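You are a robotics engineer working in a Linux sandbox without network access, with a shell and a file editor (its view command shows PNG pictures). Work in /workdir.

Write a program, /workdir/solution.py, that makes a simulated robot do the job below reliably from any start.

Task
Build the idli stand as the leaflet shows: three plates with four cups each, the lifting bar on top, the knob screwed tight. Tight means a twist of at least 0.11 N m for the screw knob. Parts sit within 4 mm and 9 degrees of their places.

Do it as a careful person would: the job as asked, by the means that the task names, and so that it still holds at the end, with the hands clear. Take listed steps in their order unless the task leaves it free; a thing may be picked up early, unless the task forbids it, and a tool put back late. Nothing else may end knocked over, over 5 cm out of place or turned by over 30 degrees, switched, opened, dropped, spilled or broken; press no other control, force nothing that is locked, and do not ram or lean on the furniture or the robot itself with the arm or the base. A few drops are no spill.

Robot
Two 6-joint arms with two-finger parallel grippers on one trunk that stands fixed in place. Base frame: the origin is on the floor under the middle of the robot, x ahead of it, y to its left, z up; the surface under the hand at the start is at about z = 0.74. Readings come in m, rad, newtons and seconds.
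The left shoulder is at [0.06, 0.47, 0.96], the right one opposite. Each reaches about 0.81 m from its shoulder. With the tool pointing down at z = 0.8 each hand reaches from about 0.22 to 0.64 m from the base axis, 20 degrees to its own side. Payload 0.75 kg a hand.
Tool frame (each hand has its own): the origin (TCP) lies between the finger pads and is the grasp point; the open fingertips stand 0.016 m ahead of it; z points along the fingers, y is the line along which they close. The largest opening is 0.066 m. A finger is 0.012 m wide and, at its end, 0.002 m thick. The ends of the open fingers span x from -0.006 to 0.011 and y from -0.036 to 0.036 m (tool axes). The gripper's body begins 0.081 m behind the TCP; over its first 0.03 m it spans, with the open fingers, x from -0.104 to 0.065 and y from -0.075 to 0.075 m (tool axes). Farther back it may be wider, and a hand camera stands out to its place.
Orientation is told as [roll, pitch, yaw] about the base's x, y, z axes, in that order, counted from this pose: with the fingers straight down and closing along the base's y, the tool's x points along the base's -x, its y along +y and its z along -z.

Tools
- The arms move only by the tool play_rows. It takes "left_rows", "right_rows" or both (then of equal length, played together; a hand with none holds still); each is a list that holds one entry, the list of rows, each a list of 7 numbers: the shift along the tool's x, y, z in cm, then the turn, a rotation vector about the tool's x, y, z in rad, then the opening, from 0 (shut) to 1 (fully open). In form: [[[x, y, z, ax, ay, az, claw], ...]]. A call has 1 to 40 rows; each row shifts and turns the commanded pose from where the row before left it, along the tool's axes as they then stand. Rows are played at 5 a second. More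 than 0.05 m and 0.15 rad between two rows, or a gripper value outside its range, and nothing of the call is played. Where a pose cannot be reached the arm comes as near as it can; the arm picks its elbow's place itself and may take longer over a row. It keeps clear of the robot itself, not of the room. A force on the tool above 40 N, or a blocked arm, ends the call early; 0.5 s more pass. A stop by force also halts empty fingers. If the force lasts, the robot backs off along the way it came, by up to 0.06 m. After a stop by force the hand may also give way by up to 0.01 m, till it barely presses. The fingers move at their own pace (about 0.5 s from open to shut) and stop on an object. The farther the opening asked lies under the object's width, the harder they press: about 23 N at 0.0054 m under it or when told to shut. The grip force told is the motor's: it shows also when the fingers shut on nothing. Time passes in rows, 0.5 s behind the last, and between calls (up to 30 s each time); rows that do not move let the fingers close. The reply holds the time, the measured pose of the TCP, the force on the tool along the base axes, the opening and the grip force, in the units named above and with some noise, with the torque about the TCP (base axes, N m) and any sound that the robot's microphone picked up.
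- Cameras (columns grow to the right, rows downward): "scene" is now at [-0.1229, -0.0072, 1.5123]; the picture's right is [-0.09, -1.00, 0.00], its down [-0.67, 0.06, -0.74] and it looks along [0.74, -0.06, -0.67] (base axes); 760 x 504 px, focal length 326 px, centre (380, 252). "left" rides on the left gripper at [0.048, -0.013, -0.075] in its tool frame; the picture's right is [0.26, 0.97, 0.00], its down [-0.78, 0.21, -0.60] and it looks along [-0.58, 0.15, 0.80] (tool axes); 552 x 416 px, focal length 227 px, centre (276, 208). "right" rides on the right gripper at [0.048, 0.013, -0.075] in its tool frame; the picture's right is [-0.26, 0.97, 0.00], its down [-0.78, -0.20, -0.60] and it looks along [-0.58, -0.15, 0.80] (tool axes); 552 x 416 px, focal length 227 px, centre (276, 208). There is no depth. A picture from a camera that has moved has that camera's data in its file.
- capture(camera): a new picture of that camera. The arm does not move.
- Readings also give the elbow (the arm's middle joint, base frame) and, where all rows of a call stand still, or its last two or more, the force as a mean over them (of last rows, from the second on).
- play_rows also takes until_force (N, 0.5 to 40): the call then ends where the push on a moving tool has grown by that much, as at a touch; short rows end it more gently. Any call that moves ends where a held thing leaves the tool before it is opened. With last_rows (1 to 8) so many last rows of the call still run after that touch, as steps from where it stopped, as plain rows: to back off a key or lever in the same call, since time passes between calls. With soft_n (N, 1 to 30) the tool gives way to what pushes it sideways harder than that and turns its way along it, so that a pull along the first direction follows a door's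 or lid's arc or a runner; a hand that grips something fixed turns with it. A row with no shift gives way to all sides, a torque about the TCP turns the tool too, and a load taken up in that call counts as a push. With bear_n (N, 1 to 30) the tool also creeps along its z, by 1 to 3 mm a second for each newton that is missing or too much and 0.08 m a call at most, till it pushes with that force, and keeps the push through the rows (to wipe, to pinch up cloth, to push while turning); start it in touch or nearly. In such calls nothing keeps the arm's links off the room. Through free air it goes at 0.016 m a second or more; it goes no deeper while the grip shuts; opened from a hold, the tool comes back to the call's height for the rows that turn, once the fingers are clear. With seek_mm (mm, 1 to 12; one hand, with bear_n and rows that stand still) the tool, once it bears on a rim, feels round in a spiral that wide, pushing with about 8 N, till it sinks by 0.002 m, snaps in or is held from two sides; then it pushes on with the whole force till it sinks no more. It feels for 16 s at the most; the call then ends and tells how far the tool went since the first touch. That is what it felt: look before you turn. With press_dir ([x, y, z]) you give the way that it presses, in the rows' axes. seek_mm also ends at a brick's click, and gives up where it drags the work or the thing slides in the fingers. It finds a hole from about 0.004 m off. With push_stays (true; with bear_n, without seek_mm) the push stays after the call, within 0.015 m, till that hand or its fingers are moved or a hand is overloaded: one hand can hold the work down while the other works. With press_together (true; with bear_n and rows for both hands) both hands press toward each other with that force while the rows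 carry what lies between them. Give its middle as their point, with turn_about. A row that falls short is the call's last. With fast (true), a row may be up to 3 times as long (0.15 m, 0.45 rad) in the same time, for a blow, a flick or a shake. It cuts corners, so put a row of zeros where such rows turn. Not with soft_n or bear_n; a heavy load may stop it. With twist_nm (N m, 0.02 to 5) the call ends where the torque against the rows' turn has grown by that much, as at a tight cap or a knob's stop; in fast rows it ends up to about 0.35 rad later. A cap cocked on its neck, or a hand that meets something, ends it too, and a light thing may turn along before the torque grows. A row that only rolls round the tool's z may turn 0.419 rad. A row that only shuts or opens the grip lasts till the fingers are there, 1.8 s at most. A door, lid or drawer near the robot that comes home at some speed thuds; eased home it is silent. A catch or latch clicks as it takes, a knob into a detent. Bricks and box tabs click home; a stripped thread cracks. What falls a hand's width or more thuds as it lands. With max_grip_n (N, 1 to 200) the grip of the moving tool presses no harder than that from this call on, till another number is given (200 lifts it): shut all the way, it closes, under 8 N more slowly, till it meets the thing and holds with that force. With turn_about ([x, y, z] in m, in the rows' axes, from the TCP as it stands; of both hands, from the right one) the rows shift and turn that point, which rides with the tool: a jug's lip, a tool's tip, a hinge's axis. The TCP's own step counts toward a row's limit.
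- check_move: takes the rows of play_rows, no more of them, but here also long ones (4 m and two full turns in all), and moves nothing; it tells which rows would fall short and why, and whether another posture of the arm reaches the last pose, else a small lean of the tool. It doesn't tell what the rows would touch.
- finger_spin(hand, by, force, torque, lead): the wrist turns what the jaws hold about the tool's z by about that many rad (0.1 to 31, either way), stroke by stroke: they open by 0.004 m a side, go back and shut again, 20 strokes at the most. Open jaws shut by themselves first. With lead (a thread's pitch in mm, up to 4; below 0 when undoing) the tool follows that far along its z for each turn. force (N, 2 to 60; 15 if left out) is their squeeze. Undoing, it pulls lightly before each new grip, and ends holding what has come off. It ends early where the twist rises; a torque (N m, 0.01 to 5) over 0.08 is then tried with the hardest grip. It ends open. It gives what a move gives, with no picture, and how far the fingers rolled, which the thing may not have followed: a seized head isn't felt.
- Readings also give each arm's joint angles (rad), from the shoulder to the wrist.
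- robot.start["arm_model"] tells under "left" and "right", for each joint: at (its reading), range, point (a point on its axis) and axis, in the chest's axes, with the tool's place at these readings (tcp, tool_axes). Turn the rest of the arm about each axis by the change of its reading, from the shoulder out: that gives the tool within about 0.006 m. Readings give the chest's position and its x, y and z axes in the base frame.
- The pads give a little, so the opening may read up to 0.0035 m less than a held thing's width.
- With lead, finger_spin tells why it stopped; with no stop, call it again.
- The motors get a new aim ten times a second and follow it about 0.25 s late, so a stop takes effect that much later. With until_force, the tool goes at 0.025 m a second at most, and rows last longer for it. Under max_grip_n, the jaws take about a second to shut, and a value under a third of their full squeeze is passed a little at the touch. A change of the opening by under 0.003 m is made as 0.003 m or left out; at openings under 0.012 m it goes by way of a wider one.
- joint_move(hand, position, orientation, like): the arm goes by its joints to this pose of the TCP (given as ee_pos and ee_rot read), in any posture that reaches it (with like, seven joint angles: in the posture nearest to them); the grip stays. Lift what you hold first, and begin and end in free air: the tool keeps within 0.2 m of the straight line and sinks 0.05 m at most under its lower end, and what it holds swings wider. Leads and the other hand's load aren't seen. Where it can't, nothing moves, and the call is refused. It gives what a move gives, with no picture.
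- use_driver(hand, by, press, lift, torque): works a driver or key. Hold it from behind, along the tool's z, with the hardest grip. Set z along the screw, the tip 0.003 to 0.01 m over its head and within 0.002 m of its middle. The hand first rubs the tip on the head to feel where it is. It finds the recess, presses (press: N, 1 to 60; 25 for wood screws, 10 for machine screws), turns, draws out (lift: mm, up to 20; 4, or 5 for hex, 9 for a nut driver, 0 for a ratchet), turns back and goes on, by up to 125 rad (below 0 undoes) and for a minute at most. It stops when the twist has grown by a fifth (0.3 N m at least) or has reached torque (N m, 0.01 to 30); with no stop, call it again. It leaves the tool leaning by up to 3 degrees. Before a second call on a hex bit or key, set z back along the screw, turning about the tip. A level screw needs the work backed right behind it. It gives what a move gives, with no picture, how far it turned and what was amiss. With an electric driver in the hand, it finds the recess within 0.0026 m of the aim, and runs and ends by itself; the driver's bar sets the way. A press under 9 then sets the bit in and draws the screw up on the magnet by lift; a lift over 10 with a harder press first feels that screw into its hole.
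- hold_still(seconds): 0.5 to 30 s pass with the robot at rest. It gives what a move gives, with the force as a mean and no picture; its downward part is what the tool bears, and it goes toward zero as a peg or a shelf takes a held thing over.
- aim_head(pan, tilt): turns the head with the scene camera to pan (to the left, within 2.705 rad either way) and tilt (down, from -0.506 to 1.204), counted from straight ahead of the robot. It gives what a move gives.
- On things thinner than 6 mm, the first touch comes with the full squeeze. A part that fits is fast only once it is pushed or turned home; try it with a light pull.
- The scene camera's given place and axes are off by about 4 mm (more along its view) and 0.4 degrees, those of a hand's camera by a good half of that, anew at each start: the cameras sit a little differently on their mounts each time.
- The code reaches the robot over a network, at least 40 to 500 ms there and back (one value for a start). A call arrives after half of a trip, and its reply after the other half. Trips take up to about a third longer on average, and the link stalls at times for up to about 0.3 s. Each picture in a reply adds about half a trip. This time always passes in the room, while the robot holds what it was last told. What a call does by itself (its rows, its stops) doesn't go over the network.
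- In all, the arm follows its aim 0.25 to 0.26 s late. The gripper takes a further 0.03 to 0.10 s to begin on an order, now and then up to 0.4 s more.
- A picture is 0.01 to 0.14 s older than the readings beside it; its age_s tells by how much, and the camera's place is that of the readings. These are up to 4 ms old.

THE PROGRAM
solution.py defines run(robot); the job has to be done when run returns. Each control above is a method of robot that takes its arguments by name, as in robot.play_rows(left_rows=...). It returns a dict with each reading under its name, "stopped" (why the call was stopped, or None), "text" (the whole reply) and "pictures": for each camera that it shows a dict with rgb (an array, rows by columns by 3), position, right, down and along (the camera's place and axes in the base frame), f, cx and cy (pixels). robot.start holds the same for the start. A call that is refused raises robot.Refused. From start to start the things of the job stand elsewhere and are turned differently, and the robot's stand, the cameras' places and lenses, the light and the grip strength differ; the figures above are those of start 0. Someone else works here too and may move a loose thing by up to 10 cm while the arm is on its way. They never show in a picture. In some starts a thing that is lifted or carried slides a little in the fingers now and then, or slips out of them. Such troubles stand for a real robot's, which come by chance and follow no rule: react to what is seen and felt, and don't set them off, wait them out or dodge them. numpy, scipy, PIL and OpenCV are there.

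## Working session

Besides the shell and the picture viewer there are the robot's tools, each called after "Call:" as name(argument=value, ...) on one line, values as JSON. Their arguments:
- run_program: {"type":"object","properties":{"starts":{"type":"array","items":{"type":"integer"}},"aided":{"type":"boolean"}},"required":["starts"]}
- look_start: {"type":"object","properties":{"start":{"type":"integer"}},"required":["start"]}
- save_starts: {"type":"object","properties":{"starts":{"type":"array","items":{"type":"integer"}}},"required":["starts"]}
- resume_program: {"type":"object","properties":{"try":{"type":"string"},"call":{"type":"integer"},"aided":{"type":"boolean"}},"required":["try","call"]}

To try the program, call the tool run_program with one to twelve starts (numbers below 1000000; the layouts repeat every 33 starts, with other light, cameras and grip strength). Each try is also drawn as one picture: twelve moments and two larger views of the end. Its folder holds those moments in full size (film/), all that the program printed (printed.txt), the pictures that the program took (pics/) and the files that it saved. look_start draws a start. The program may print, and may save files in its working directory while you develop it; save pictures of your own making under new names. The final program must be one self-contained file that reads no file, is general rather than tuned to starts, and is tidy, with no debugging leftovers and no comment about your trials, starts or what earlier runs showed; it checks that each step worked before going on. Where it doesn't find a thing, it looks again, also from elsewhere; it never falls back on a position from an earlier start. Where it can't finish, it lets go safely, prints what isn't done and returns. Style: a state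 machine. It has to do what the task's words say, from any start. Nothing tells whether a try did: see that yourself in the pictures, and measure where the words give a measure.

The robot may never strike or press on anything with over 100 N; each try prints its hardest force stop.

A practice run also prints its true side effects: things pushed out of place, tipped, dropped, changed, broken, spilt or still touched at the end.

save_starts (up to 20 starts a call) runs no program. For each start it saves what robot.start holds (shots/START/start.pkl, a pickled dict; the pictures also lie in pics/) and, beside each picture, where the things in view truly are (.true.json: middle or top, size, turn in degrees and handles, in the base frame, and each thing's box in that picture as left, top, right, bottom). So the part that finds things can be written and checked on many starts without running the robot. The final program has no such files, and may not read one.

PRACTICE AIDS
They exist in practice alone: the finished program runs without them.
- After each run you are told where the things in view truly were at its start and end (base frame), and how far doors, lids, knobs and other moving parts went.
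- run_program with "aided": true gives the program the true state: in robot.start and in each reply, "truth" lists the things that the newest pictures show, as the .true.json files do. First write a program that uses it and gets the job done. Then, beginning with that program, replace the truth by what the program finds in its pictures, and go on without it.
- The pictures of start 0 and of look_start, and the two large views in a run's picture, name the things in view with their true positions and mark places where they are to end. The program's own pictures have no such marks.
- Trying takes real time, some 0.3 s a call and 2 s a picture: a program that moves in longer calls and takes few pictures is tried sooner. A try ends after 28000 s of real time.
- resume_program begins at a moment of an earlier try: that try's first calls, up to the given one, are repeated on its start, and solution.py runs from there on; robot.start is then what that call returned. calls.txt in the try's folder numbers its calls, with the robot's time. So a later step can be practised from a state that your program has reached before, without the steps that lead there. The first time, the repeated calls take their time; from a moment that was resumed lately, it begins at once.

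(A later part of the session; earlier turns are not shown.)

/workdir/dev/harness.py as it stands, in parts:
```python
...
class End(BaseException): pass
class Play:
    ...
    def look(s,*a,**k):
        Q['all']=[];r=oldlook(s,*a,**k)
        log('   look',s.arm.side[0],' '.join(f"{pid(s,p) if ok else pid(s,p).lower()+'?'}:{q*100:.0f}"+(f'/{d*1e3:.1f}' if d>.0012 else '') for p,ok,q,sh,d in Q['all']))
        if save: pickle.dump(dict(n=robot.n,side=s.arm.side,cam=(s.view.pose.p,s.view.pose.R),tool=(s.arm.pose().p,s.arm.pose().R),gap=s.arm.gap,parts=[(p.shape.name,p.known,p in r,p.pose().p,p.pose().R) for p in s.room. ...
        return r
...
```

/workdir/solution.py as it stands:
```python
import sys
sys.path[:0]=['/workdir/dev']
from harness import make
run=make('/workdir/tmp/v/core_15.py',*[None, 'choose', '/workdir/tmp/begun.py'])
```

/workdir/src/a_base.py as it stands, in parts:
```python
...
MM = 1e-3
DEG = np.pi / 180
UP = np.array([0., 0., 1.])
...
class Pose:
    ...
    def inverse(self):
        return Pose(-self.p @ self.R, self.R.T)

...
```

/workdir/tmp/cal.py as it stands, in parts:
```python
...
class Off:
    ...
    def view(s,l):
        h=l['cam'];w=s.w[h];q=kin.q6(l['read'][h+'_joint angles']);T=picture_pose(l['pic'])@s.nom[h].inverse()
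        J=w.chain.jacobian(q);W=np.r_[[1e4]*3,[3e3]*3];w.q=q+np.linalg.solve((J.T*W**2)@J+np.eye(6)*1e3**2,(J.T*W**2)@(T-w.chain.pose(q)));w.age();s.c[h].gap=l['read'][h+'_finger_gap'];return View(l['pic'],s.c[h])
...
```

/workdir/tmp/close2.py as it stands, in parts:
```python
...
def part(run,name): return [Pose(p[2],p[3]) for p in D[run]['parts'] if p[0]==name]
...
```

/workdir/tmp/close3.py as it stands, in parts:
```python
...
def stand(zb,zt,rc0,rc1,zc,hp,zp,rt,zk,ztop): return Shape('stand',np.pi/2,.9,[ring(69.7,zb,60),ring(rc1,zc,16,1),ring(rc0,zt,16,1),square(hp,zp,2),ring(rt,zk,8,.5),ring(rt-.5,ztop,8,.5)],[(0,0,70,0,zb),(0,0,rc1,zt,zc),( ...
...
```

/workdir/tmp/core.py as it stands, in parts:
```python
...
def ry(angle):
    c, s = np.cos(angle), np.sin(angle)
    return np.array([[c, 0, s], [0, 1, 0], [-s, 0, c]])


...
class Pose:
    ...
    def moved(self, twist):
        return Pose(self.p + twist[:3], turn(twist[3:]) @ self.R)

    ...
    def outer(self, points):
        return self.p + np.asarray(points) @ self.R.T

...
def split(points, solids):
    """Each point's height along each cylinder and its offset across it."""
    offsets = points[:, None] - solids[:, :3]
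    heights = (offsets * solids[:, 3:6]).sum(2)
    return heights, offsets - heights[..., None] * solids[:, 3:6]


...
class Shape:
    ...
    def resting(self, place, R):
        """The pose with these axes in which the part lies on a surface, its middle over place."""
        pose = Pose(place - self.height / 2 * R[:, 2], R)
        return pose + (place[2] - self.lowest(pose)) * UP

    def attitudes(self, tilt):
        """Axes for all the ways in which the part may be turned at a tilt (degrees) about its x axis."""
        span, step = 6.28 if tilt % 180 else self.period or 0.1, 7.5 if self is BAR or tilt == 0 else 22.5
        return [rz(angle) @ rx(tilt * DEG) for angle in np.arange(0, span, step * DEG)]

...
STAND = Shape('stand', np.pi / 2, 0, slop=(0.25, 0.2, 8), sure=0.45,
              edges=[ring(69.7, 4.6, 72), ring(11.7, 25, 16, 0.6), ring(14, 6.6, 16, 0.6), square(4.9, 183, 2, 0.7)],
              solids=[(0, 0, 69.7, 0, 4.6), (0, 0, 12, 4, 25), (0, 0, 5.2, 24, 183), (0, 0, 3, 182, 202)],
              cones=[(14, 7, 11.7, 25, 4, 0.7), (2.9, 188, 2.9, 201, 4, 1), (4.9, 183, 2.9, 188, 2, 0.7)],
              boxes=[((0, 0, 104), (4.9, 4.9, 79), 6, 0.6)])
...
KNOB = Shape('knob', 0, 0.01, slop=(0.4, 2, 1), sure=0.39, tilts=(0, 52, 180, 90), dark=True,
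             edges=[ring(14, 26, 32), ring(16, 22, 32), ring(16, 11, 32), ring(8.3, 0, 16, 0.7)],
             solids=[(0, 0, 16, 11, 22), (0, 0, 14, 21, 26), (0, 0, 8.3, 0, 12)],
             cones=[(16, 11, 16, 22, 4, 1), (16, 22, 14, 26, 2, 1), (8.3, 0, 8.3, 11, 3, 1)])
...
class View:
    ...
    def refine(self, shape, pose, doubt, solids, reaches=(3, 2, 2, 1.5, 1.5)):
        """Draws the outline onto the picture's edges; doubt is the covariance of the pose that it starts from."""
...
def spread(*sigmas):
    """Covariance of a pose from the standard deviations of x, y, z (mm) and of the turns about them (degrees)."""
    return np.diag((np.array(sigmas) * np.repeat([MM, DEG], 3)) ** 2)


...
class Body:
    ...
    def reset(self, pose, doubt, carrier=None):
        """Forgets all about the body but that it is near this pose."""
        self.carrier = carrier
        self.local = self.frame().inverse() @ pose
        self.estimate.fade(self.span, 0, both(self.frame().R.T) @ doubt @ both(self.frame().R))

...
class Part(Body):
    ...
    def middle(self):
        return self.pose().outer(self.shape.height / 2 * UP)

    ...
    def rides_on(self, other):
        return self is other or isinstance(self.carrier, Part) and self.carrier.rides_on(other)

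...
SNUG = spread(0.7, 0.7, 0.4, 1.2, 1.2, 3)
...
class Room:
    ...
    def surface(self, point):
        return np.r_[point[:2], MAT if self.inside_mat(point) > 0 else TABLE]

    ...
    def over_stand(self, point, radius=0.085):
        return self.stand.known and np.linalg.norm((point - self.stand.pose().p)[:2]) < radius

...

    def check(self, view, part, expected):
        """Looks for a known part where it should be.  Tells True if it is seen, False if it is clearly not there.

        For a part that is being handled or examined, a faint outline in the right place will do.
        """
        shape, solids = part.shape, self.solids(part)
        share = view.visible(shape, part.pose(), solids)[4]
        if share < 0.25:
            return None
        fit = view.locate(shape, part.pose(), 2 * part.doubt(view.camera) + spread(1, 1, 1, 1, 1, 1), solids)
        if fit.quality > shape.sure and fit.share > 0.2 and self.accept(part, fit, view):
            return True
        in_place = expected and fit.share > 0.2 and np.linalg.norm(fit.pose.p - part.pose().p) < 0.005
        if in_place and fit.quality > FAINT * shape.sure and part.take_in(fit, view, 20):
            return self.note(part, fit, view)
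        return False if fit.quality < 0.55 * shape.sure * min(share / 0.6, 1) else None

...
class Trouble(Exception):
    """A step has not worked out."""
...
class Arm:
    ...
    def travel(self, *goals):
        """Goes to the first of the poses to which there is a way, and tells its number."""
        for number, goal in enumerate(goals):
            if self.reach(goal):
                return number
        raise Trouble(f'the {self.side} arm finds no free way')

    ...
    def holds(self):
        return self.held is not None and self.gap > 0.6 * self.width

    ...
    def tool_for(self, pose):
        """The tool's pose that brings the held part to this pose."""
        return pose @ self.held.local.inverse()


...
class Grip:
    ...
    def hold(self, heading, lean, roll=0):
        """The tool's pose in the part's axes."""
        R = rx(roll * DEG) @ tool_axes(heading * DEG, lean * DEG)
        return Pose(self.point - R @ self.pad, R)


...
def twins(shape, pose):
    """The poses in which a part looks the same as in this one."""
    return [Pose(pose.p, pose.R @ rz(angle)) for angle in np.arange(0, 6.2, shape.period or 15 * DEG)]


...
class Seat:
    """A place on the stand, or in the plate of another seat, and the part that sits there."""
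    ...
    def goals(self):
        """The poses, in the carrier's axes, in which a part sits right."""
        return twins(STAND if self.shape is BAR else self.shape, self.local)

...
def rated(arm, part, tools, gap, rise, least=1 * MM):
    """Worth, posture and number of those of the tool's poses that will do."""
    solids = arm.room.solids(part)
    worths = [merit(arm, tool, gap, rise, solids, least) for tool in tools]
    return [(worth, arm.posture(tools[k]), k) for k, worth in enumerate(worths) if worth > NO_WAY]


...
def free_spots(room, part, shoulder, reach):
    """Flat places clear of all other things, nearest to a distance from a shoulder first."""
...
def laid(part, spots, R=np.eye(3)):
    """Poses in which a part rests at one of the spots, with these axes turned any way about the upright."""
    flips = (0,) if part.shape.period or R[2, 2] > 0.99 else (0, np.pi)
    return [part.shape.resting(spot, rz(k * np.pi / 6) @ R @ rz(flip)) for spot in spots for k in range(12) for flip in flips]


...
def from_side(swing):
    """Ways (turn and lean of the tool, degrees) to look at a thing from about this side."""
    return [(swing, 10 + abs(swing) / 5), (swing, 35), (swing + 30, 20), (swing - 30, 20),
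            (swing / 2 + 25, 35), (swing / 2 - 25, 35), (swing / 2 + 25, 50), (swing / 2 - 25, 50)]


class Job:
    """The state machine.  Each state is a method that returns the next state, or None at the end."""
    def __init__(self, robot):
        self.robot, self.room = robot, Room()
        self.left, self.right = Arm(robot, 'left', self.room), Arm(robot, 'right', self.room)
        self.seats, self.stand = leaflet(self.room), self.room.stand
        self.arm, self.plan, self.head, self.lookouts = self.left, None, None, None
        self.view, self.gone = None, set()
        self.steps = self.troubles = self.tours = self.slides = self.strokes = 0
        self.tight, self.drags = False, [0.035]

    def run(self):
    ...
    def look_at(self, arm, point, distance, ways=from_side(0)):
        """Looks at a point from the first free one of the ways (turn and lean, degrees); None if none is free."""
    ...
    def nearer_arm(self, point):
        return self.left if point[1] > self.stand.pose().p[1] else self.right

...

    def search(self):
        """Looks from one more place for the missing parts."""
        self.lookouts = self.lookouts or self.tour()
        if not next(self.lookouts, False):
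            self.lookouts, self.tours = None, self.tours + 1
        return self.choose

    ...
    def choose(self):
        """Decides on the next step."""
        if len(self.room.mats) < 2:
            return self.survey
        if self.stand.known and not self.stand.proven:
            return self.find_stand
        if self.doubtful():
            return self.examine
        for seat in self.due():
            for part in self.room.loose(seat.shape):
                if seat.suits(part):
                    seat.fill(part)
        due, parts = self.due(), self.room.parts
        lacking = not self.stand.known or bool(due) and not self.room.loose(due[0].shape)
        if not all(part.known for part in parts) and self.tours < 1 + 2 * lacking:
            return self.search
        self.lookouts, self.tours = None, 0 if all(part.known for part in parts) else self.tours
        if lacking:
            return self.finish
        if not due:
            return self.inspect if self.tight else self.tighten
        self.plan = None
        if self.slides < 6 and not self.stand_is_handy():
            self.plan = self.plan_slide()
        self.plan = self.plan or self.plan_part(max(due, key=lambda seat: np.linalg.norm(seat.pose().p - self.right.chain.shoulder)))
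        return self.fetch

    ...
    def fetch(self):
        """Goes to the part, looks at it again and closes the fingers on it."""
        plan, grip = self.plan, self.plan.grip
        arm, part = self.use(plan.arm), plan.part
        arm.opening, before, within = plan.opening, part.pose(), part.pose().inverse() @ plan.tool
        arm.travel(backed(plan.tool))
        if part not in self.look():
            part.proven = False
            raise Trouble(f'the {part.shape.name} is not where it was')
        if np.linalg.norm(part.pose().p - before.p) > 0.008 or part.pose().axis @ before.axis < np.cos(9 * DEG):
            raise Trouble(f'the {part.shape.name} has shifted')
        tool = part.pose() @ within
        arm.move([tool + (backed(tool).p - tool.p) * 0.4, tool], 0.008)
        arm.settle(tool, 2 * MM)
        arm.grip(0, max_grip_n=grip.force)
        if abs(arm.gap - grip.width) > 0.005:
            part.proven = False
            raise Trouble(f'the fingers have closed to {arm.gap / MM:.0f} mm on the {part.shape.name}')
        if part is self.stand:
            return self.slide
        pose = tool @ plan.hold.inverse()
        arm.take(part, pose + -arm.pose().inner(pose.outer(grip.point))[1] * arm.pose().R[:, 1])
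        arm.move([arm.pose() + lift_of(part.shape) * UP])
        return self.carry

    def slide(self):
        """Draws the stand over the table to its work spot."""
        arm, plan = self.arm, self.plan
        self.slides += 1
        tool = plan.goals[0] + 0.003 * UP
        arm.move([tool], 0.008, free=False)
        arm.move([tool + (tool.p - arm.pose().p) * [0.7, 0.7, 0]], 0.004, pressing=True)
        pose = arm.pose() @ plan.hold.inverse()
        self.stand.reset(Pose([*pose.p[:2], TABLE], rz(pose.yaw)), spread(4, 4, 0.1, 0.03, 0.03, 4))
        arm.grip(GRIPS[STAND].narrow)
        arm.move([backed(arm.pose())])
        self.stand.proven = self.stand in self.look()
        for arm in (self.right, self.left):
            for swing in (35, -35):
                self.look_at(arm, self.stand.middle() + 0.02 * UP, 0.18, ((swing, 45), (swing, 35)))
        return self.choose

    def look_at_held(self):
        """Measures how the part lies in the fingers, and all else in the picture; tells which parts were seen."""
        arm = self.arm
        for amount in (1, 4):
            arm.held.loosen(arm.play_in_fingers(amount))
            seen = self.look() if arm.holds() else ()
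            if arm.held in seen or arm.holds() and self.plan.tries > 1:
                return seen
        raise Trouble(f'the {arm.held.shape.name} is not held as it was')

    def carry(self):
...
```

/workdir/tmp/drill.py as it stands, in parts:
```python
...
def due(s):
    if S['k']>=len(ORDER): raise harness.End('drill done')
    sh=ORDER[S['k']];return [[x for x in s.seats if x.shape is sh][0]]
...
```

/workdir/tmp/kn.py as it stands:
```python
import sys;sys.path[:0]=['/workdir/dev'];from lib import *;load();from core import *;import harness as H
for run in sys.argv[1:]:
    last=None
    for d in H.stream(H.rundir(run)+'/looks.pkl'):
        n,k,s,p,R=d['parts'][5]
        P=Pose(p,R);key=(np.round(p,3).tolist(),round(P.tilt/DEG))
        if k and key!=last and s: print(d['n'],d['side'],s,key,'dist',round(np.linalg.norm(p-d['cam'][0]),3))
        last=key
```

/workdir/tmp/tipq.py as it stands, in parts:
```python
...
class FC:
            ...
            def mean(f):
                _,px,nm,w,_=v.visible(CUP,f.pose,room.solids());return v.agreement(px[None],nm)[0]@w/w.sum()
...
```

View /workdir/tmp/a.png

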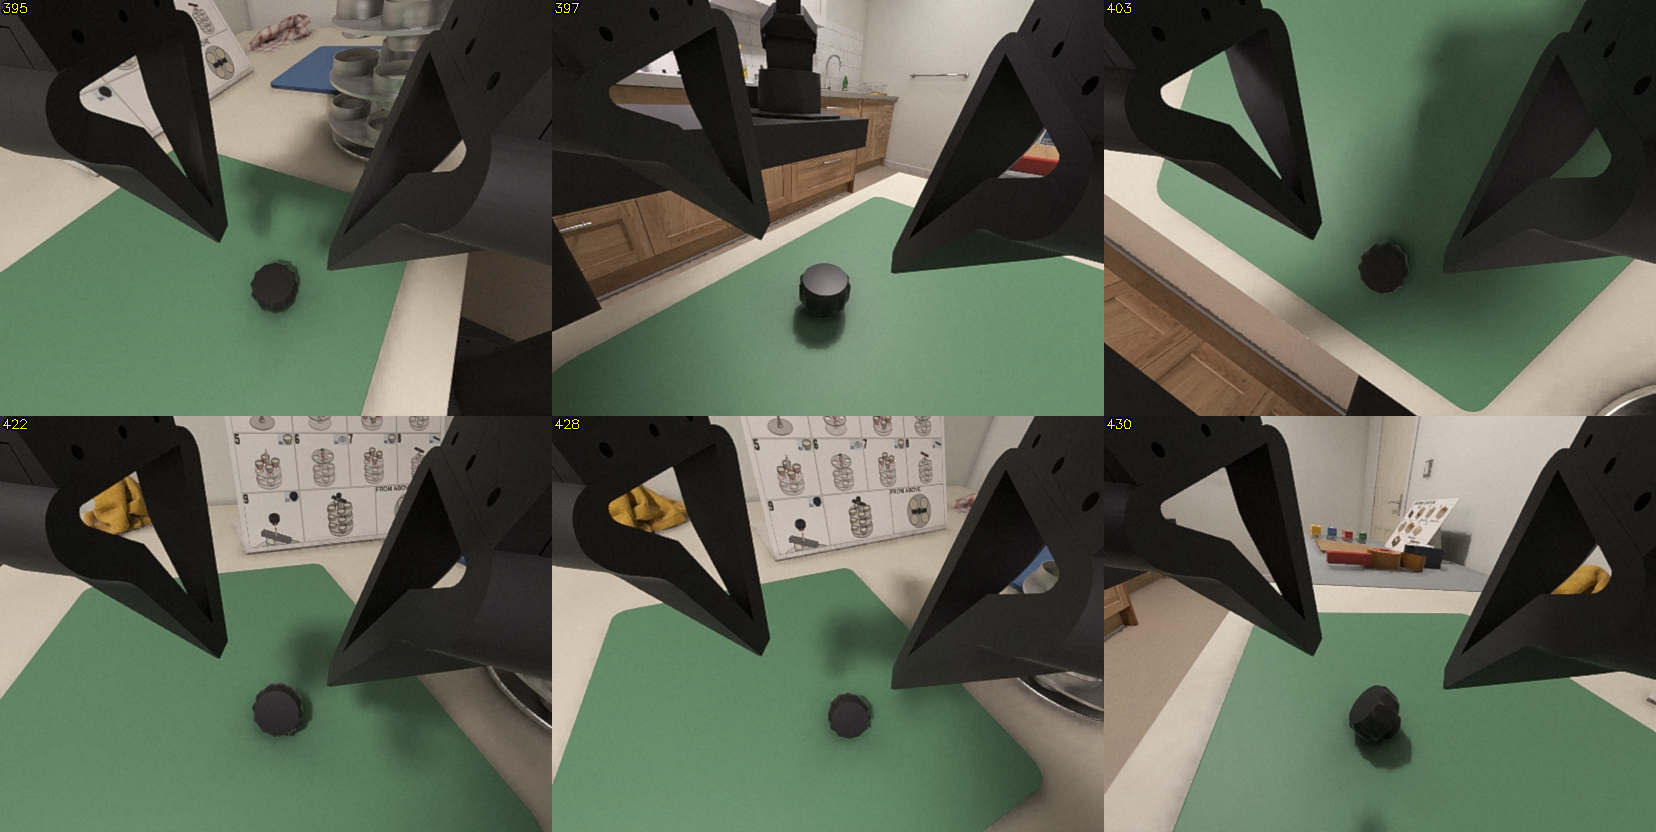

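```bash
cd /workdir && cat > tmp/att2.py <<'E'
import sys,time;sys.path[:0]=['/workdir/dev','/workdir/tmp'];from att import *
def joint(shape,pose,views,solids):
    for reaches in ((8,5,3),(4,3,2)):
        pose=pose.moved(np.mean([v.refine(shape,pose,spread(3,3,.7,1.5,1.5,8),solids,reaches).pose-pose for v in views],0))
    return [v.refine(shape,pose,spread(.6,.6,.6,1,1,1),solids,(2,1.5)).quality for v in views],pose
def test2(V,S,K,z=MAT):
    m=K.outer(.013*UP);out=[]
    for tilt in KNOB.tilts:
        rs=[]
        for R in KNOB.attitudes(tilt):
            q,p=joint(KNOB,KNOB.resting(np.r_[m[:2],z],R),V,S);rs.append((np.mean(q),[round(x*100) for x in q]))
        out.append((tilt,max(rs)))
    return out
if __name__=='__main__':
  for a in sys.argv[1:]:
    run,ns=a.split(':');V,S,K=get(run,[int(a) for a in ns.split(',')]);t=time.time()
    print(a,' | '.join(f'{r[0]}: {r[1][0]:.2f} {r[1][1]}' for r in test2(V,S,K)),round(time.time()-t,1))
E
python tmp/att2.py 026_start76:327,351,371 026_start76:375,377,381,383 026_start76:422,424,428,430 026_start76:395,397,403
python tmp/kn.py 023_start24 023_start28 023_start30 023_start29| awk '$NF<0.26' | tr -d '[](),' | awk '{printf "%s:%s,%s,%s/%s  ", $1,$4,$5,$6,$7} END{print ""}' | fold -w 200
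```

```text
026_start76:327,351,371 0: 0.60 [60, 67, 53] | 52: 0.57 [64, 64, 41] | 180: 0.42 [17, 60, 49] | 90: 0.37 [23, 66, 23] 2.2
026_start76:375,377,381,383 0: 0.67 [67, 58, 72, 72] | 52: 0.56 [56, 53, 60, 56] | 180: 0.60 [69, 23, 74, 73] | 90: 0.42 [43, 37, 46, 43] 3.1
026_start76:422,424,428,430 0: 0.47 [64, 15, 63, 46] | 52: 0.61 [66, 48, 68, 60] | 180: 0.42 [59, 33, 57, 20] | 90: 0.36 [50, 24, 32, 36] 3.0
026_start76:395,397,403 0: 0.63 [64, 60, 64] | 52: 0.45 [36, 50, 49] | 180: 0.23 [21, 17, 30] | 90: 0.39 [19, 62, 36] 2.3
57:0.29,0.215,0.751/19  61:0.292,0.219,0.805/12  63:0.322,0.179,0.788/1  72:0.313,0.186,0.764/89  76:0.313,0.185,0.819/89  78:0.332,0.145,0.809/52  82:0.331,0.144,0.754/52  86:0.332,0.144,0.755/53  90
:0.333,0.146,0.809/51  92:0.532,0.062,0.817/0  101:0.533,0.063,0.739/2  106:0.53,0.061,0.791/1  107:0.53,0.061,0.792/1  162:0.531,0.062,0.739/3  166:0.534,0.057,0.794/1  168:0.414,0.267,0.809/0  177:0
.42,0.259,0.754/39  181:0.42,0.259,0.753/39  185:0.416,0.261,0.806/32  187:0.415,0.149,0.821/4  196:0.415,0.123,0.762/90  200:0.415,0.12,0.817/94  202:0.409,0.149,0.797/1  92:0.317,0.201,0.803/0  94:0
.524,0.329,0.82/1  103:0.524,0.33,0.749/0  108:0.527,0.327,0.804/0  110:0.433,0.328,0.786/0  119:0.434,0.328,0.749/0  129:0.435,0.329,0.749/0  135:0.434,0.33,0.802/0  137:0.462,0.359,0.818/0  191:0.46
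2,0.358,0.749/0  195:0.462,0.359,0.801/1  197:0.492,0.329,0.788/1  206:0.492,0.329,0.749/0  217:0.506,0.323,0.752/48  221:0.505,0.324,0.809/41  223:0.374,0.269,0.811/1  232:0.372,0.284,0.765/89  236:0
.369,0.283,0.818/85  238:0.554,0.329,0.824/1  247:0.558,0.352,0.749/0  64:0.335,0.237,0.75/6  68:0.337,0.239,0.803/3  70:0.492,0.331,0.799/1  79:0.492,0.328,0.748/5  83:0.492,0.326,0.804/3  85:0.552,0
.33,0.81/1  100:0.55,0.34,0.763/90  104:0.552,0.34,0.819/91  106:0.495,0.33,0.827/1  168:0.491,0.328,0.802/2  170:0.552,0.33,0.8/0  179:0.559,0.321,0.755/45  183:0.556,0.325,0.805/32  185:0.494,0.332,
0.826/2  194:0.455,0.363,0.749/0  202:0.455,0.361,0.75/6  204:0.456,0.362,0.751/8  208:0.457,0.362,0.8/8  210:0.401,0.24,0.817/0  223:0.443,0.228,0.755/53  63:0.35,0.201,0.748/9  67:0.353,0.202,0.804/
2  69:0.569,0.329,0.799/0  82:0.574,0.319,0.754/39  84:0.575,0.32,0.751/35  88:0.571,0.319,0.804/25  90:0.48,0.332,0.8/3  99:0.478,0.338,0.749/0  103:0.48,0.341,0.803/0  105:0.452,0.33,0.824/0  114:0.
451,0.329,0.749/0  163:0.45,0.327,0.801/1  165:0.45,0.301,0.836/1  174:0.451,0.301,0.749/0  179:0.449,0.299,0.803/0  181:0.541,0.33,0.837/0  190:0.54,0.331,0.749/0  195:0.54,0.331,0.801/1  197:0.45,0.
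302,0.791/0  
```

```bash
cd /workdir && cat tmp/begun.py; cat dev/ed.py; grep -n "RAISED\|choose -> fetch\|slide ->\|verify ->" runs/026_start42/log.txt | cut -c1-150 | sed -n '1,75p'
```

```text
import os
N=int(os.getcwd().split('start')[-1]);S=dict(done=N%3!=0,on=False);at=(5,10,3,6)[N//3%4]
oldh,olds=C.Job.stand_is_handy,C.work_spots
def handy(s):
    if not S['done'] and sum(bool(x.part) for x in s.seats)>=at:
        S['done']=S['on']=True;print('forced slide at',at);return False
    return oldh(s)
def spots(room,arm):
    L=olds(room,arm)
    if S['on']:
        S['on']=False;L=[x for x in L if np.linalg.norm(x.p-room.stand.pose().p)>.03] or L
    return L
C.Job.stand_is_handy,C.work_spots=handy,spots
def sub(f,a,b):
    f=[x for x in __import__('glob').glob('/workdir/src/'+f+'_*.py')][0];s=open(f).read();assert s.count(a)==1,(f,s.count(a),a);open(f,'w').write(s.replace(a,b))
def block(f,start,end,new):
    """replaces from the text start up to (not including) the text end (None: end of file)"""
    f=[x for x in __import__('glob').glob('/workdir/src/'+f+'_*.py')][0];s=open(f).read();assert s.count(start)==1,(f,s.count(start),start);i=s.index(start);j=s.index(end,i+1) if end else len(s);open(f,'w').write(s[:i]+new+s[j:])
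41:  37    104 choose -> fetch cpu 1.2 S0 at [ 0.523 -0.047  0.74 ] tilt 0 right lean 57 worth 3.4 seat None
59:  56    168 slide -> choose cpu 2.8 gap 65.9 F [-2.8  2.9  0.7] stand [ 0.396 -0.061  0.74 ] -39.8
60:  56    168 choose -> fetch cpu 0.1 P2 at [0.583 0.147 0.749] tilt 0 left lean 55 worth 3.5 seat 0
83:  74    217 verify -> choose cpu 0.9 miss 0.0 0.0mm 0.0deg
84:  74    217 choose -> fetch cpu 0.7 C6 at [ 0.453 -0.218  0.749] tilt 0 right lean 40 worth 3.7 seat 2
101:  88    258 verify -> choose cpu 0.6 miss 0.0 0.0mm 0.0deg
102:  88    258 choose -> fetch cpu 0.3 C14 at [ 0.32  -0.195  0.754] tilt 63 right lean 55 worth 2.9 seat 1
119: 103    298 verify -> choose cpu 0.8 miss 0.0 0.0mm 0.0deg
120: 103    298 choose -> fetch cpu 1.5 S0 at [ 0.395 -0.061  0.74 ] tilt 0 right lean 57 worth 3.8 seat None
138: 121    346 slide -> choose cpu 2.7 gap 45.8 F [-2.5  1.7  0.4] stand [ 0.372 -0.042  0.74 ] 136.6
139: 121    346 choose -> fetch cpu 0.2 C8 at [ 0.56  -0.196  0.749] tilt 0 right lean 32 worth 3.6 seat 4
147: 128    363 carry RAISED Trouble('the right arm finds no free way')
150: 129    363 carry RAISED Trouble('the right arm finds no free way')
161: 136    400 choose -> fetch cpu 0.3 C8 at [ 0.406 -0.22   0.749] tilt 0 right lean 32 worth 3.4 seat 4
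175: 149    431 lower RAISED Trouble('the cup sticks 12 mm over its seat')
193: 163    470 choose -> fetch cpu 0.7 C8 at [ 0.406 -0.195  0.749] tilt 0 right lean 24 worth 3.1 seat 4
207: 177    518 lower RAISED Trouble('the cup sticks 9 mm over its seat')
219: 187    532 lower RAISED Trouble('the right arm was stopped on its way')
226: 194    559 set_down RAISED Trouble('the right arm was stopped on its way')
233: 200    568 set_down RAISED Trouble('the right arm was stopped on its way')
239: 208    579 choose -> fetch cpu 1.0 C8 at [ 0.461 -0.216  0.773] tilt 3 right lean 30 worth 3.1 seat 4
251: 220    616 lower RAISED Trouble('the right arm cannot reach')
255: 222    618 carry RAISED Trouble('the right arm finds no free way')
258: 223    618 carry RAISED Trouble('the right arm finds no free way')
275: 235    677 choose -> fetch cpu 1.3 C8 at [ 0.412 -0.228  0.749] tilt 0 right lean 20 worth 2.9 seat 4
292: 250    718 verify -> choose cpu 0.6 miss 0.0 0.0mm 0.0deg
293: 250    718 choose -> fetch cpu 0.6 C9 at [ 0.452 -0.323  0.749] tilt 1 right lean 40 worth 3.7 seat 3
308: 263    750 lower RAISED Trouble('the cup sticks 15 mm over its seat')
321: 273    764 lower RAISED Trouble('the cup sticks 17 mm over its seat')
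328: 278    776 set_down RAISED Trouble('the right arm was stopped on its way')
350: 294    806 choose -> fetch cpu 0.3 C9 at [ 0.435 -0.268  0.766] tilt 10 right lean 32 worth 3.4 seat 3
353: 296    813 fetch RAISED Trouble('the cup has shifted')
356: 298    818 choose -> fetch cpu 0.3 C9 at [ 0.427 -0.269  0.774] tilt 2 right lean 32 worth 3.4 seat 3
373: 312    845 verify -> choose cpu 0.7 miss 0.0 -0.0mm 0.0deg
471: 371   1070 choose -> fetch cpu 0.1 C6 at [ 0.461 -0.217  0.749] tilt 0 right lean 40 worth 3.7 seat 2
487: 384   1094 verify -> choose cpu 0.4 miss 0.0 0.0mm 0.0deg
488: 384   1094 choose -> fetch cpu 0.2 C14 at [ 0.429 -0.266  0.749] tilt 0 right lean 40 worth 3.7 seat 1
505: 399   1131 verify -> choose cpu 0.6 miss 0.0 0.0mm 0.0deg
506: 399   1131 choose -> fetch cpu 0.4 P1 at [0.41  0.319 0.749] tilt 0 left lean 55 worth 3.5 seat 5
531: 420   1181 verify -> choose cpu 0.4 miss 0.0 -0.0mm 0.0deg
532: 420   1181 choose -> fetch cpu 0.3 C17 at [ 0.319 -0.288  0.754] tilt 63 right lean 55 worth 2.6 seat 6
550: 436   1223 verify -> choose cpu 0.5 miss 0.0 0.0mm 0.0deg
551: 436   1223 choose -> fetch cpu 0.1 C7 at [ 0.538 -0.288  0.75 ] tilt 1 right lean 40 worth 3.8 seat 7
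568: 451   1262 verify -> choose cpu 0.6 miss 0.0 0.0mm 0.0deg
569: 451   1262 choose -> fetch cpu 0.1 C16 at [ 0.638 -0.199  0.75 ] tilt 1 right lean 40 worth 3.9 seat 9
586: 466   1294 verify -> choose cpu 0.6 miss 0.0 0.0mm 0.0deg
587: 466   1294 choose -> fetch cpu 0.1 C10 at [ 0.37  -0.364  0.749] tilt 1 right lean 40 worth 3.5 seat 8
606: 483   1332 verify -> choose cpu 0.5 miss 0.0 0.0mm 0.0deg
607: 483   1332 choose -> fetch cpu 0.1 P3 at [0.638 0.382 0.749] tilt 0 left lean 50 worth 3.5 seat 10
633: 505   1385 verify -> choose cpu 0.2 miss 0.0 -0.0mm 0.0deg
634: 505   1385 choose -> fetch cpu 0.1 C15 at [ 0.611 -0.28   0.75 ] tilt 0 right lean 40 worth 3.9 seat 12
652: 520   1418 verify -> choose cpu 0.3 miss 0.0 0.0mm 0.0deg
653: 520   1418 choose -> fetch cpu 0.2 C13 at [ 0.342 -0.447  0.74 ] tilt 0 right lean 40 worth 3.4 seat 13
669: 534   1451 verify -> choose cpu 0.5 miss 0.0 0.0mm 0.0deg
670: 534   1451 choose -> fetch cpu 0.3 C12 at [ 0.527 -0.448  0.74 ] tilt 0 right lean 32 worth 3.6 seat 11
688: 550   1489 verify -> choose cpu 0.3 miss 0.0 0.0mm 0.0deg
689: 550   1489 choose -> fetch cpu 0.1 C11 at [ 0.676 -0.446  0.74 ] tilt 0 right lean 40 worth 4.0 seat 14
693: 554   1503 fetch RAISED Trouble('the fingers have closed to 0 mm on the cup')
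700: 558   1511 choose -> fetch cpu 0.1 C11 at [ 0.694 -0.506  0.74 ] tilt 0 right lean 40 worth 3.5 seat 14
717: 573   1546 verify -> choose cpu 0.5 miss 0.0 0.0mm 0.0deg
718: 573   1546 choose -> fetch cpu 0.1 B4 at [0.451 0.148 0.748] tilt 0 left lean 35 worth 3.6 seat 15
740: 590   1584 verify -> choose cpu 0.6 miss 0.0 -0.0mm 0.0deg
741: 590   1584 choose -> fetch cpu 0.1 K5 at [0.372 0.178 0.749] tilt 2 left lean 30 worth 3.8 seat 16
759: 606   1622 verify -> choose cpu 0.4 miss 0.0 -0.4mm 0.0deg
```

```bash
cd /workdir && cat > tmp/e1.py <<'E'
import sys;sys.path[:0]=['/workdir/dev'];from ed import *
sub('h','''        if part not in self.look():
            part.proven = False
            raise Trouble(f'the {part.shape.name} is not where it was')''','''        if not any(seen.rides_on(part) for seen in self.look()):
            part.proven = False
            raise Trouble(f'the {part.shape.name} is not where it was')''')
sub('h','''        tool = plan.goals[0] + 0.003 * UP
''','''        tool, within = plan.goals[0] + 0.003 * UP, arm.pose().inverse() @ self.stand.pose()
''')
sub('h','''        pose = arm.pose() @ plan.hold.inverse()
        self.stand.reset(''','''        pose = min(twins(STAND, arm.pose() @ plan.hold.inverse()), key=lambda twin: np.linalg.norm(twin - arm.pose() @ within))
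        self.stand.reset(''')
sub('h','''        self.stand.proven = self.stand in self.look()
''','''        self.stand.proven = any(seen.rides_on(self.stand) for seen in self.look())
''')
sub('h','''        self.tight, self.drags = False, [0.035]
''','''        self.sized_up, self.tight, self.drags = False, False, [0.035]
''')
sub('h','''    def search(self):
''','''    def size_up(self):
        """Looks at the knob from three sides to tell how it lies, for from any one it is much like a ball."""
        knob, views = self.room.knob, []
        point = knob.middle()
        for swing in (0, 65, -65):
            if self.look_at(self.nearer_arm(point), point, 0.18, [(swing, 45), *from_side(swing)[1:]]) is not None:
                views.append(self.view)
        self.sized_up = knob.known and np.linalg.norm(knob.middle() - point) < 0.015
        if self.sized_up and views:
            self.room.weigh_attitudes(knob, views)
        return self.choose

    def search(self):
''')
sub('h','''        self.plan = None
        if self.slides < 6''','''        if due[0].shape is KNOB and not self.sized_up and not self.room.over_stand(self.room.knob.middle()):
            return self.size_up
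        self.plan, self.sized_up = None, False
        if self.slides < 6''')
sub('h','''            if arm.held in seen or arm.holds() and self.plan.tries > 1:
                return seen
        raise Trouble(f'the {arm.held.shape.name} is not held as it was')
''','''            if arm.holds() and plan.seat is self.seats[-1] and self.knob_is_askew():
                plan.tries = max(plan.tries, 1)
                break
            if arm.held in seen or arm.holds() and plan.tries > 1:
                return seen
        raise Trouble(f'the {arm.held.shape.name} is not held as it was')

    def knob_is_askew(self):
        """Tells whether the knob lies so far from its planned hold that its bore may be anywhere."""
        slip, grip = self.plan.hold @ self.arm.held.local, self.plan.grip
        return self.arm.gap > grip.width + 0.5 * MM or slip.tilt > 15 * DEG or np.linalg.norm(slip.outer(grip.point) - grip.point) > 0.008
''')
sub('h','''        arm = self.arm
        for amount in (1, 4):''','''        arm, plan = self.arm, self.plan
        for amount in (1, 4):''')
sub('e','''    def check(self, view, part, expected):
''','''    def weigh_attitudes(self, part, views):
        """Lays a loose part in that one of its resting attitudes which fits all the views best."""
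        def fitted(pose):
            for reaches in ((8, 5, 3), (4, 3, 2)):
                fits = [view.refine(shape, pose, spread(3, 3, 0.7, 1.5, 1.5, 8), solids, reaches) for view in views]
                pose = pose.moved(np.mean([fit.pose - pose for fit in fits], axis=0))
            return np.mean([view.refine(shape, pose, SNUG, solids, (2, 1.5)).quality for view in views]), pose

        shape, solids, place = part.shape, self.solids(part), self.surface(part.middle())
        poses = [shape.resting(place, R) for tilt in shape.tilts for R in shape.attitudes(tilt)]
        quality, pose = max(map(fitted, poses), key=lambda item: item[0] + 0.02 * (item[1].tilt < 0.2))
        if quality > fitted(part.pose())[0] - 0.04:
            part.reset(pose, spread(1.5, 1.5, 1, 1.5, 1.5, 6))
            part.proven = part.proven or quality > shape.sure

    def check(self, view, part, expected):
''')
E
python tmp/e1.py && sed -i 's/pass_shoulder'"'"'.split/pass_shoulder size_up'"'"'.split/' dev/harness.py && grep -n "^STATES" dev/harness.py | tail -c 60; cat tmp/drill.py; cat dev/stub.py; cat src/a_base.py | sed -n 1,110p
```

```text
e pull_tight lay_down let_go pass_shoulder size_up'.split()
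# dev drill: drop parts again and again, see whether they are found and taken up
import harness
ORDER=[C.KNOB]*3+[C.BAR]*3+[C.KNOB]*3+[C.PLATE]*2
S=dict(k=0,n=0,rng=np.random.default_rng(int(abs(robot.start['left_ee_pos'][0])*1e5)))
def due(s):
    if S['k']>=len(ORDER): raise harness.End('drill done')
    sh=ORDER[S['k']];return [[x for x in s.seats if x.shape is sh][0]]
C.Job.due=due
oldcarry=C.Job.carry
def carry(s):
    if not s.plan.seat: return oldcarry(s)
    s.look_at_held();a=s.arm;p=a.held;g=S['rng']
    print('took',p.shape.name,'after',robot.n-S['n'],'calls')
    spots=C.free_spots(s.room,p,s.left.chain.shoulder,.42);spots=[x for x in spots if x[1]>.1 and x[0]>s.room.front+.05][:25] or spots
    h=g.uniform(.03,.09);goals=[x+h*C.UP for x in C.laid(p,[spots[g.integers(len(spots))]])]
    o=C.rated(a,p,[a.tool_for(x) for x in goals],.05,.008);o.sort(key=lambda t:C.swing(a.wrist.q,t[1])-t[0])
    if o: a.travel(*[a.tool_for(goals[k]) for _,_,k in o[:3]])
    s.look();a.grip(a.gap+.006);a.grip(0);S['k']+=1;S['n']=robot.n
    a.picture();t=[x for x in robot.truth if p.shape.name in x['name']];t.sort(key=lambda x:np.linalg.norm(np.array(x['centre'][:2])-p.pose().p[:2]))
    print('  drop from',p.pose().p.round(2),'->',t and (t[0]['centre'],t[0]['tilt']));C.log('DROP',t[:1]);s.troubles-=1
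    raise C.Trouble('')
carry.__name__='carry';C.Job.carry=carry
import builtins
C.print=lambda *a: None if a[0]=='carry: ' else builtins.print(a[0][:70])
"""python dev/stub.py [state_file [state [patch]]] : freezes src into tmp/v/core_N.py and writes the dev stub"""
import sys,glob,os;sys.path[:0]=['/workdir/dev'];import lib
lib.load();os.makedirs('/workdir/tmp/v',exist_ok=True);p=f"/workdir/tmp/v/core_{len(glob.glob('/workdir/tmp/v/core_*.py'))}.py";open(p,'w').write(lib.source())
a=[None if x=='-' else x for x in sys.argv[1:]]
if a and a[0]: a[0]=os.path.abspath(a[0])
open('/workdir/solution.py','w').write(f"import sys\nsys.path[:0]=['/workdir/dev']\nfrom harness import make\nrun=make({p!r},*{a!r})\n");print(p)
"""Builds the idli stand: three plates with four cups each, the lifting bar and the knob.

The parts are found by fitting their outlines to the pictures.  The same fits calibrate the arms, whose
readings are some degrees off.  A state machine (Job) takes the leaflet's steps in order and looks at the
result of each before it goes on.
"""
from copy import copy
from dataclasses import dataclass
from functools import lru_cache
from itertools import product

import cv2
import numpy as np
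from scipy.spatial.transform import Rotation

MM = 1e-3
DEG = np.pi / 180
UP = np.array([0., 0., 1.])
TABLE = 0.74
MAT = TABLE + 9 * MM


# ---------------------------------------------------------------- geometry

def unit(v):
    return v / np.maximum(np.linalg.norm(v, axis=-1, keepdims=True), 1e-12)


def wrap(angle, period=2 * np.pi):
    return (angle + period / 2) % period - period / 2


def toward(heading):
    return np.array([np.cos(heading), np.sin(heading), 0.])


def bearing(v):
    return np.arctan2(v[1], v[0])


def skew(v):
    return np.array([[0, -v[2], v[1]], [v[2], 0, -v[0]], [-v[1], v[0], 0]])


def turn(vector):
    return cv2.Rodrigues(np.array(vector, float))[0]


def turn_vector(R):
    return Rotation.from_matrix(R).as_rotvec()


def rx(angle):
    c, s = np.cos(angle), np.sin(angle)
    return np.array([[1, 0, 0], [0, c, -s], [0, s, c]])


def ry(angle):
    c, s = np.cos(angle), np.sin(angle)
    return np.array([[c, 0, s], [0, 1, 0], [-s, 0, c]])


def rz(angle):
    c, s = np.cos(angle), np.sin(angle)
    return np.array([[c, -s, 0], [s, c, 0], [0, 0, 1]])


class Pose:
    """A place p with axes R."""

    def __init__(self, p=(0, 0, 0), R=np.eye(3)):
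        self.p, self.R = np.array(p, float), R

    def __matmul__(self, other):
        return Pose(self.p + self.R @ other.p, self.R @ other.R)

    def __add__(self, shift):
        return Pose(self.p + shift, self.R)

    def __sub__(self, other):
        """The shift and the turn (six numbers, outer axes) that lead from other to this pose."""
        return np.r_[self.p - other.p, turn_vector(self.R @ other.R.T)]

    def moved(self, twist):
        return Pose(self.p + twist[:3], turn(twist[3:]) @ self.R)

    def inverse(self):
        return Pose(-self.p @ self.R, self.R.T)

    def outer(self, points):
        return self.p + np.asarray(points) @ self.R.T

    def inner(self, points):
        return (points - self.p) @ self.R

    @property
    def axis(self):
        return self.R[:, 2]

    @property
    def yaw(self):
        return bearing(self.R[:, 0])

    @property
    def tilt(self):
        return np.arccos(np.clip(self.R[2, 2], -1, 1))


def carried(origin, point):
    """Matrix that restates a twist about origin as a twist about point."""
```

```bash
cd /workdir && cat > tmp/drill2.py <<'E'
# dev drill: drop the knob tipped, then seat it on the bare post; again and again
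import harness,builtins
S=dict(k=0,n=0,tip=True,rng=np.random.default_rng(int(abs(robot.start['left_ee_pos'][0])*1e5)))
def due(s):
    seat=s.seats[-1]
    if seat.part:
        print('seated after',robot.n-S['n'],'calls');S['k']+=1;S['tip']=True
        if S['k']>=4: raise harness.End('drill done')
        p=seat.part;seat.part=None;p.joined=False;s.stand.joined=False;p.reset(p.pose(),C.LOOSE/16)
    return [seat]
C.Job.due=due
olds=C.Seat.suits
C.Seat.suits=lambda seat,p: not S['tip'] and olds(seat,p)
oldcarry=C.Job.carry
def carry(s):
    if not s.plan.seat or not S['tip']: return oldcarry(s)
    s.look_at_held();a=s.arm;p=a.held;g=S['rng']
    spots=C.free_spots(s.room,p,s.left.chain.shoulder,.42);spots=[x for x in spots if x[1]>.1 and x[0]>s.room.front+.07][:25] or spots
    h=g.uniform(.01,.04);t=g.uniform(25,100);goals=[x+h*C.UP for x in C.laid(p,[spots[g.integers(len(spots))]],C.ry(t*C.DEG))]
    o=C.rated(a,p,[a.tool_for(x) for x in goals],.05,.008);g.shuffle(o)
    if o: a.travel(*[a.tool_for(goals[k]) for _,_,k in o[:3]])
    s.look();a.grip(a.gap+.006);a.grip(0);S['tip']=False;S['n']=robot.n
    print('  drop',robot.n,'tilt',round(t));s.troubles-=1
    raise C.Trouble('')
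carry.__name__='carry';C.Job.carry=carry
C.print=lambda *a: None if a[0]=='carry: ' else builtins.print(robot.n,a[0][:60])
E
python dev/stub.py - choose /workdir/tmp/drill2.py; cat solution.py
```

```text
/workdir/tmp/v/core_16.py
import sys
sys.path[:0]=['/workdir/dev']
from harness import make
run=make('/workdir/tmp/v/core_16.py',*[None, 'choose', '/workdir/tmp/drill2.py'])
```

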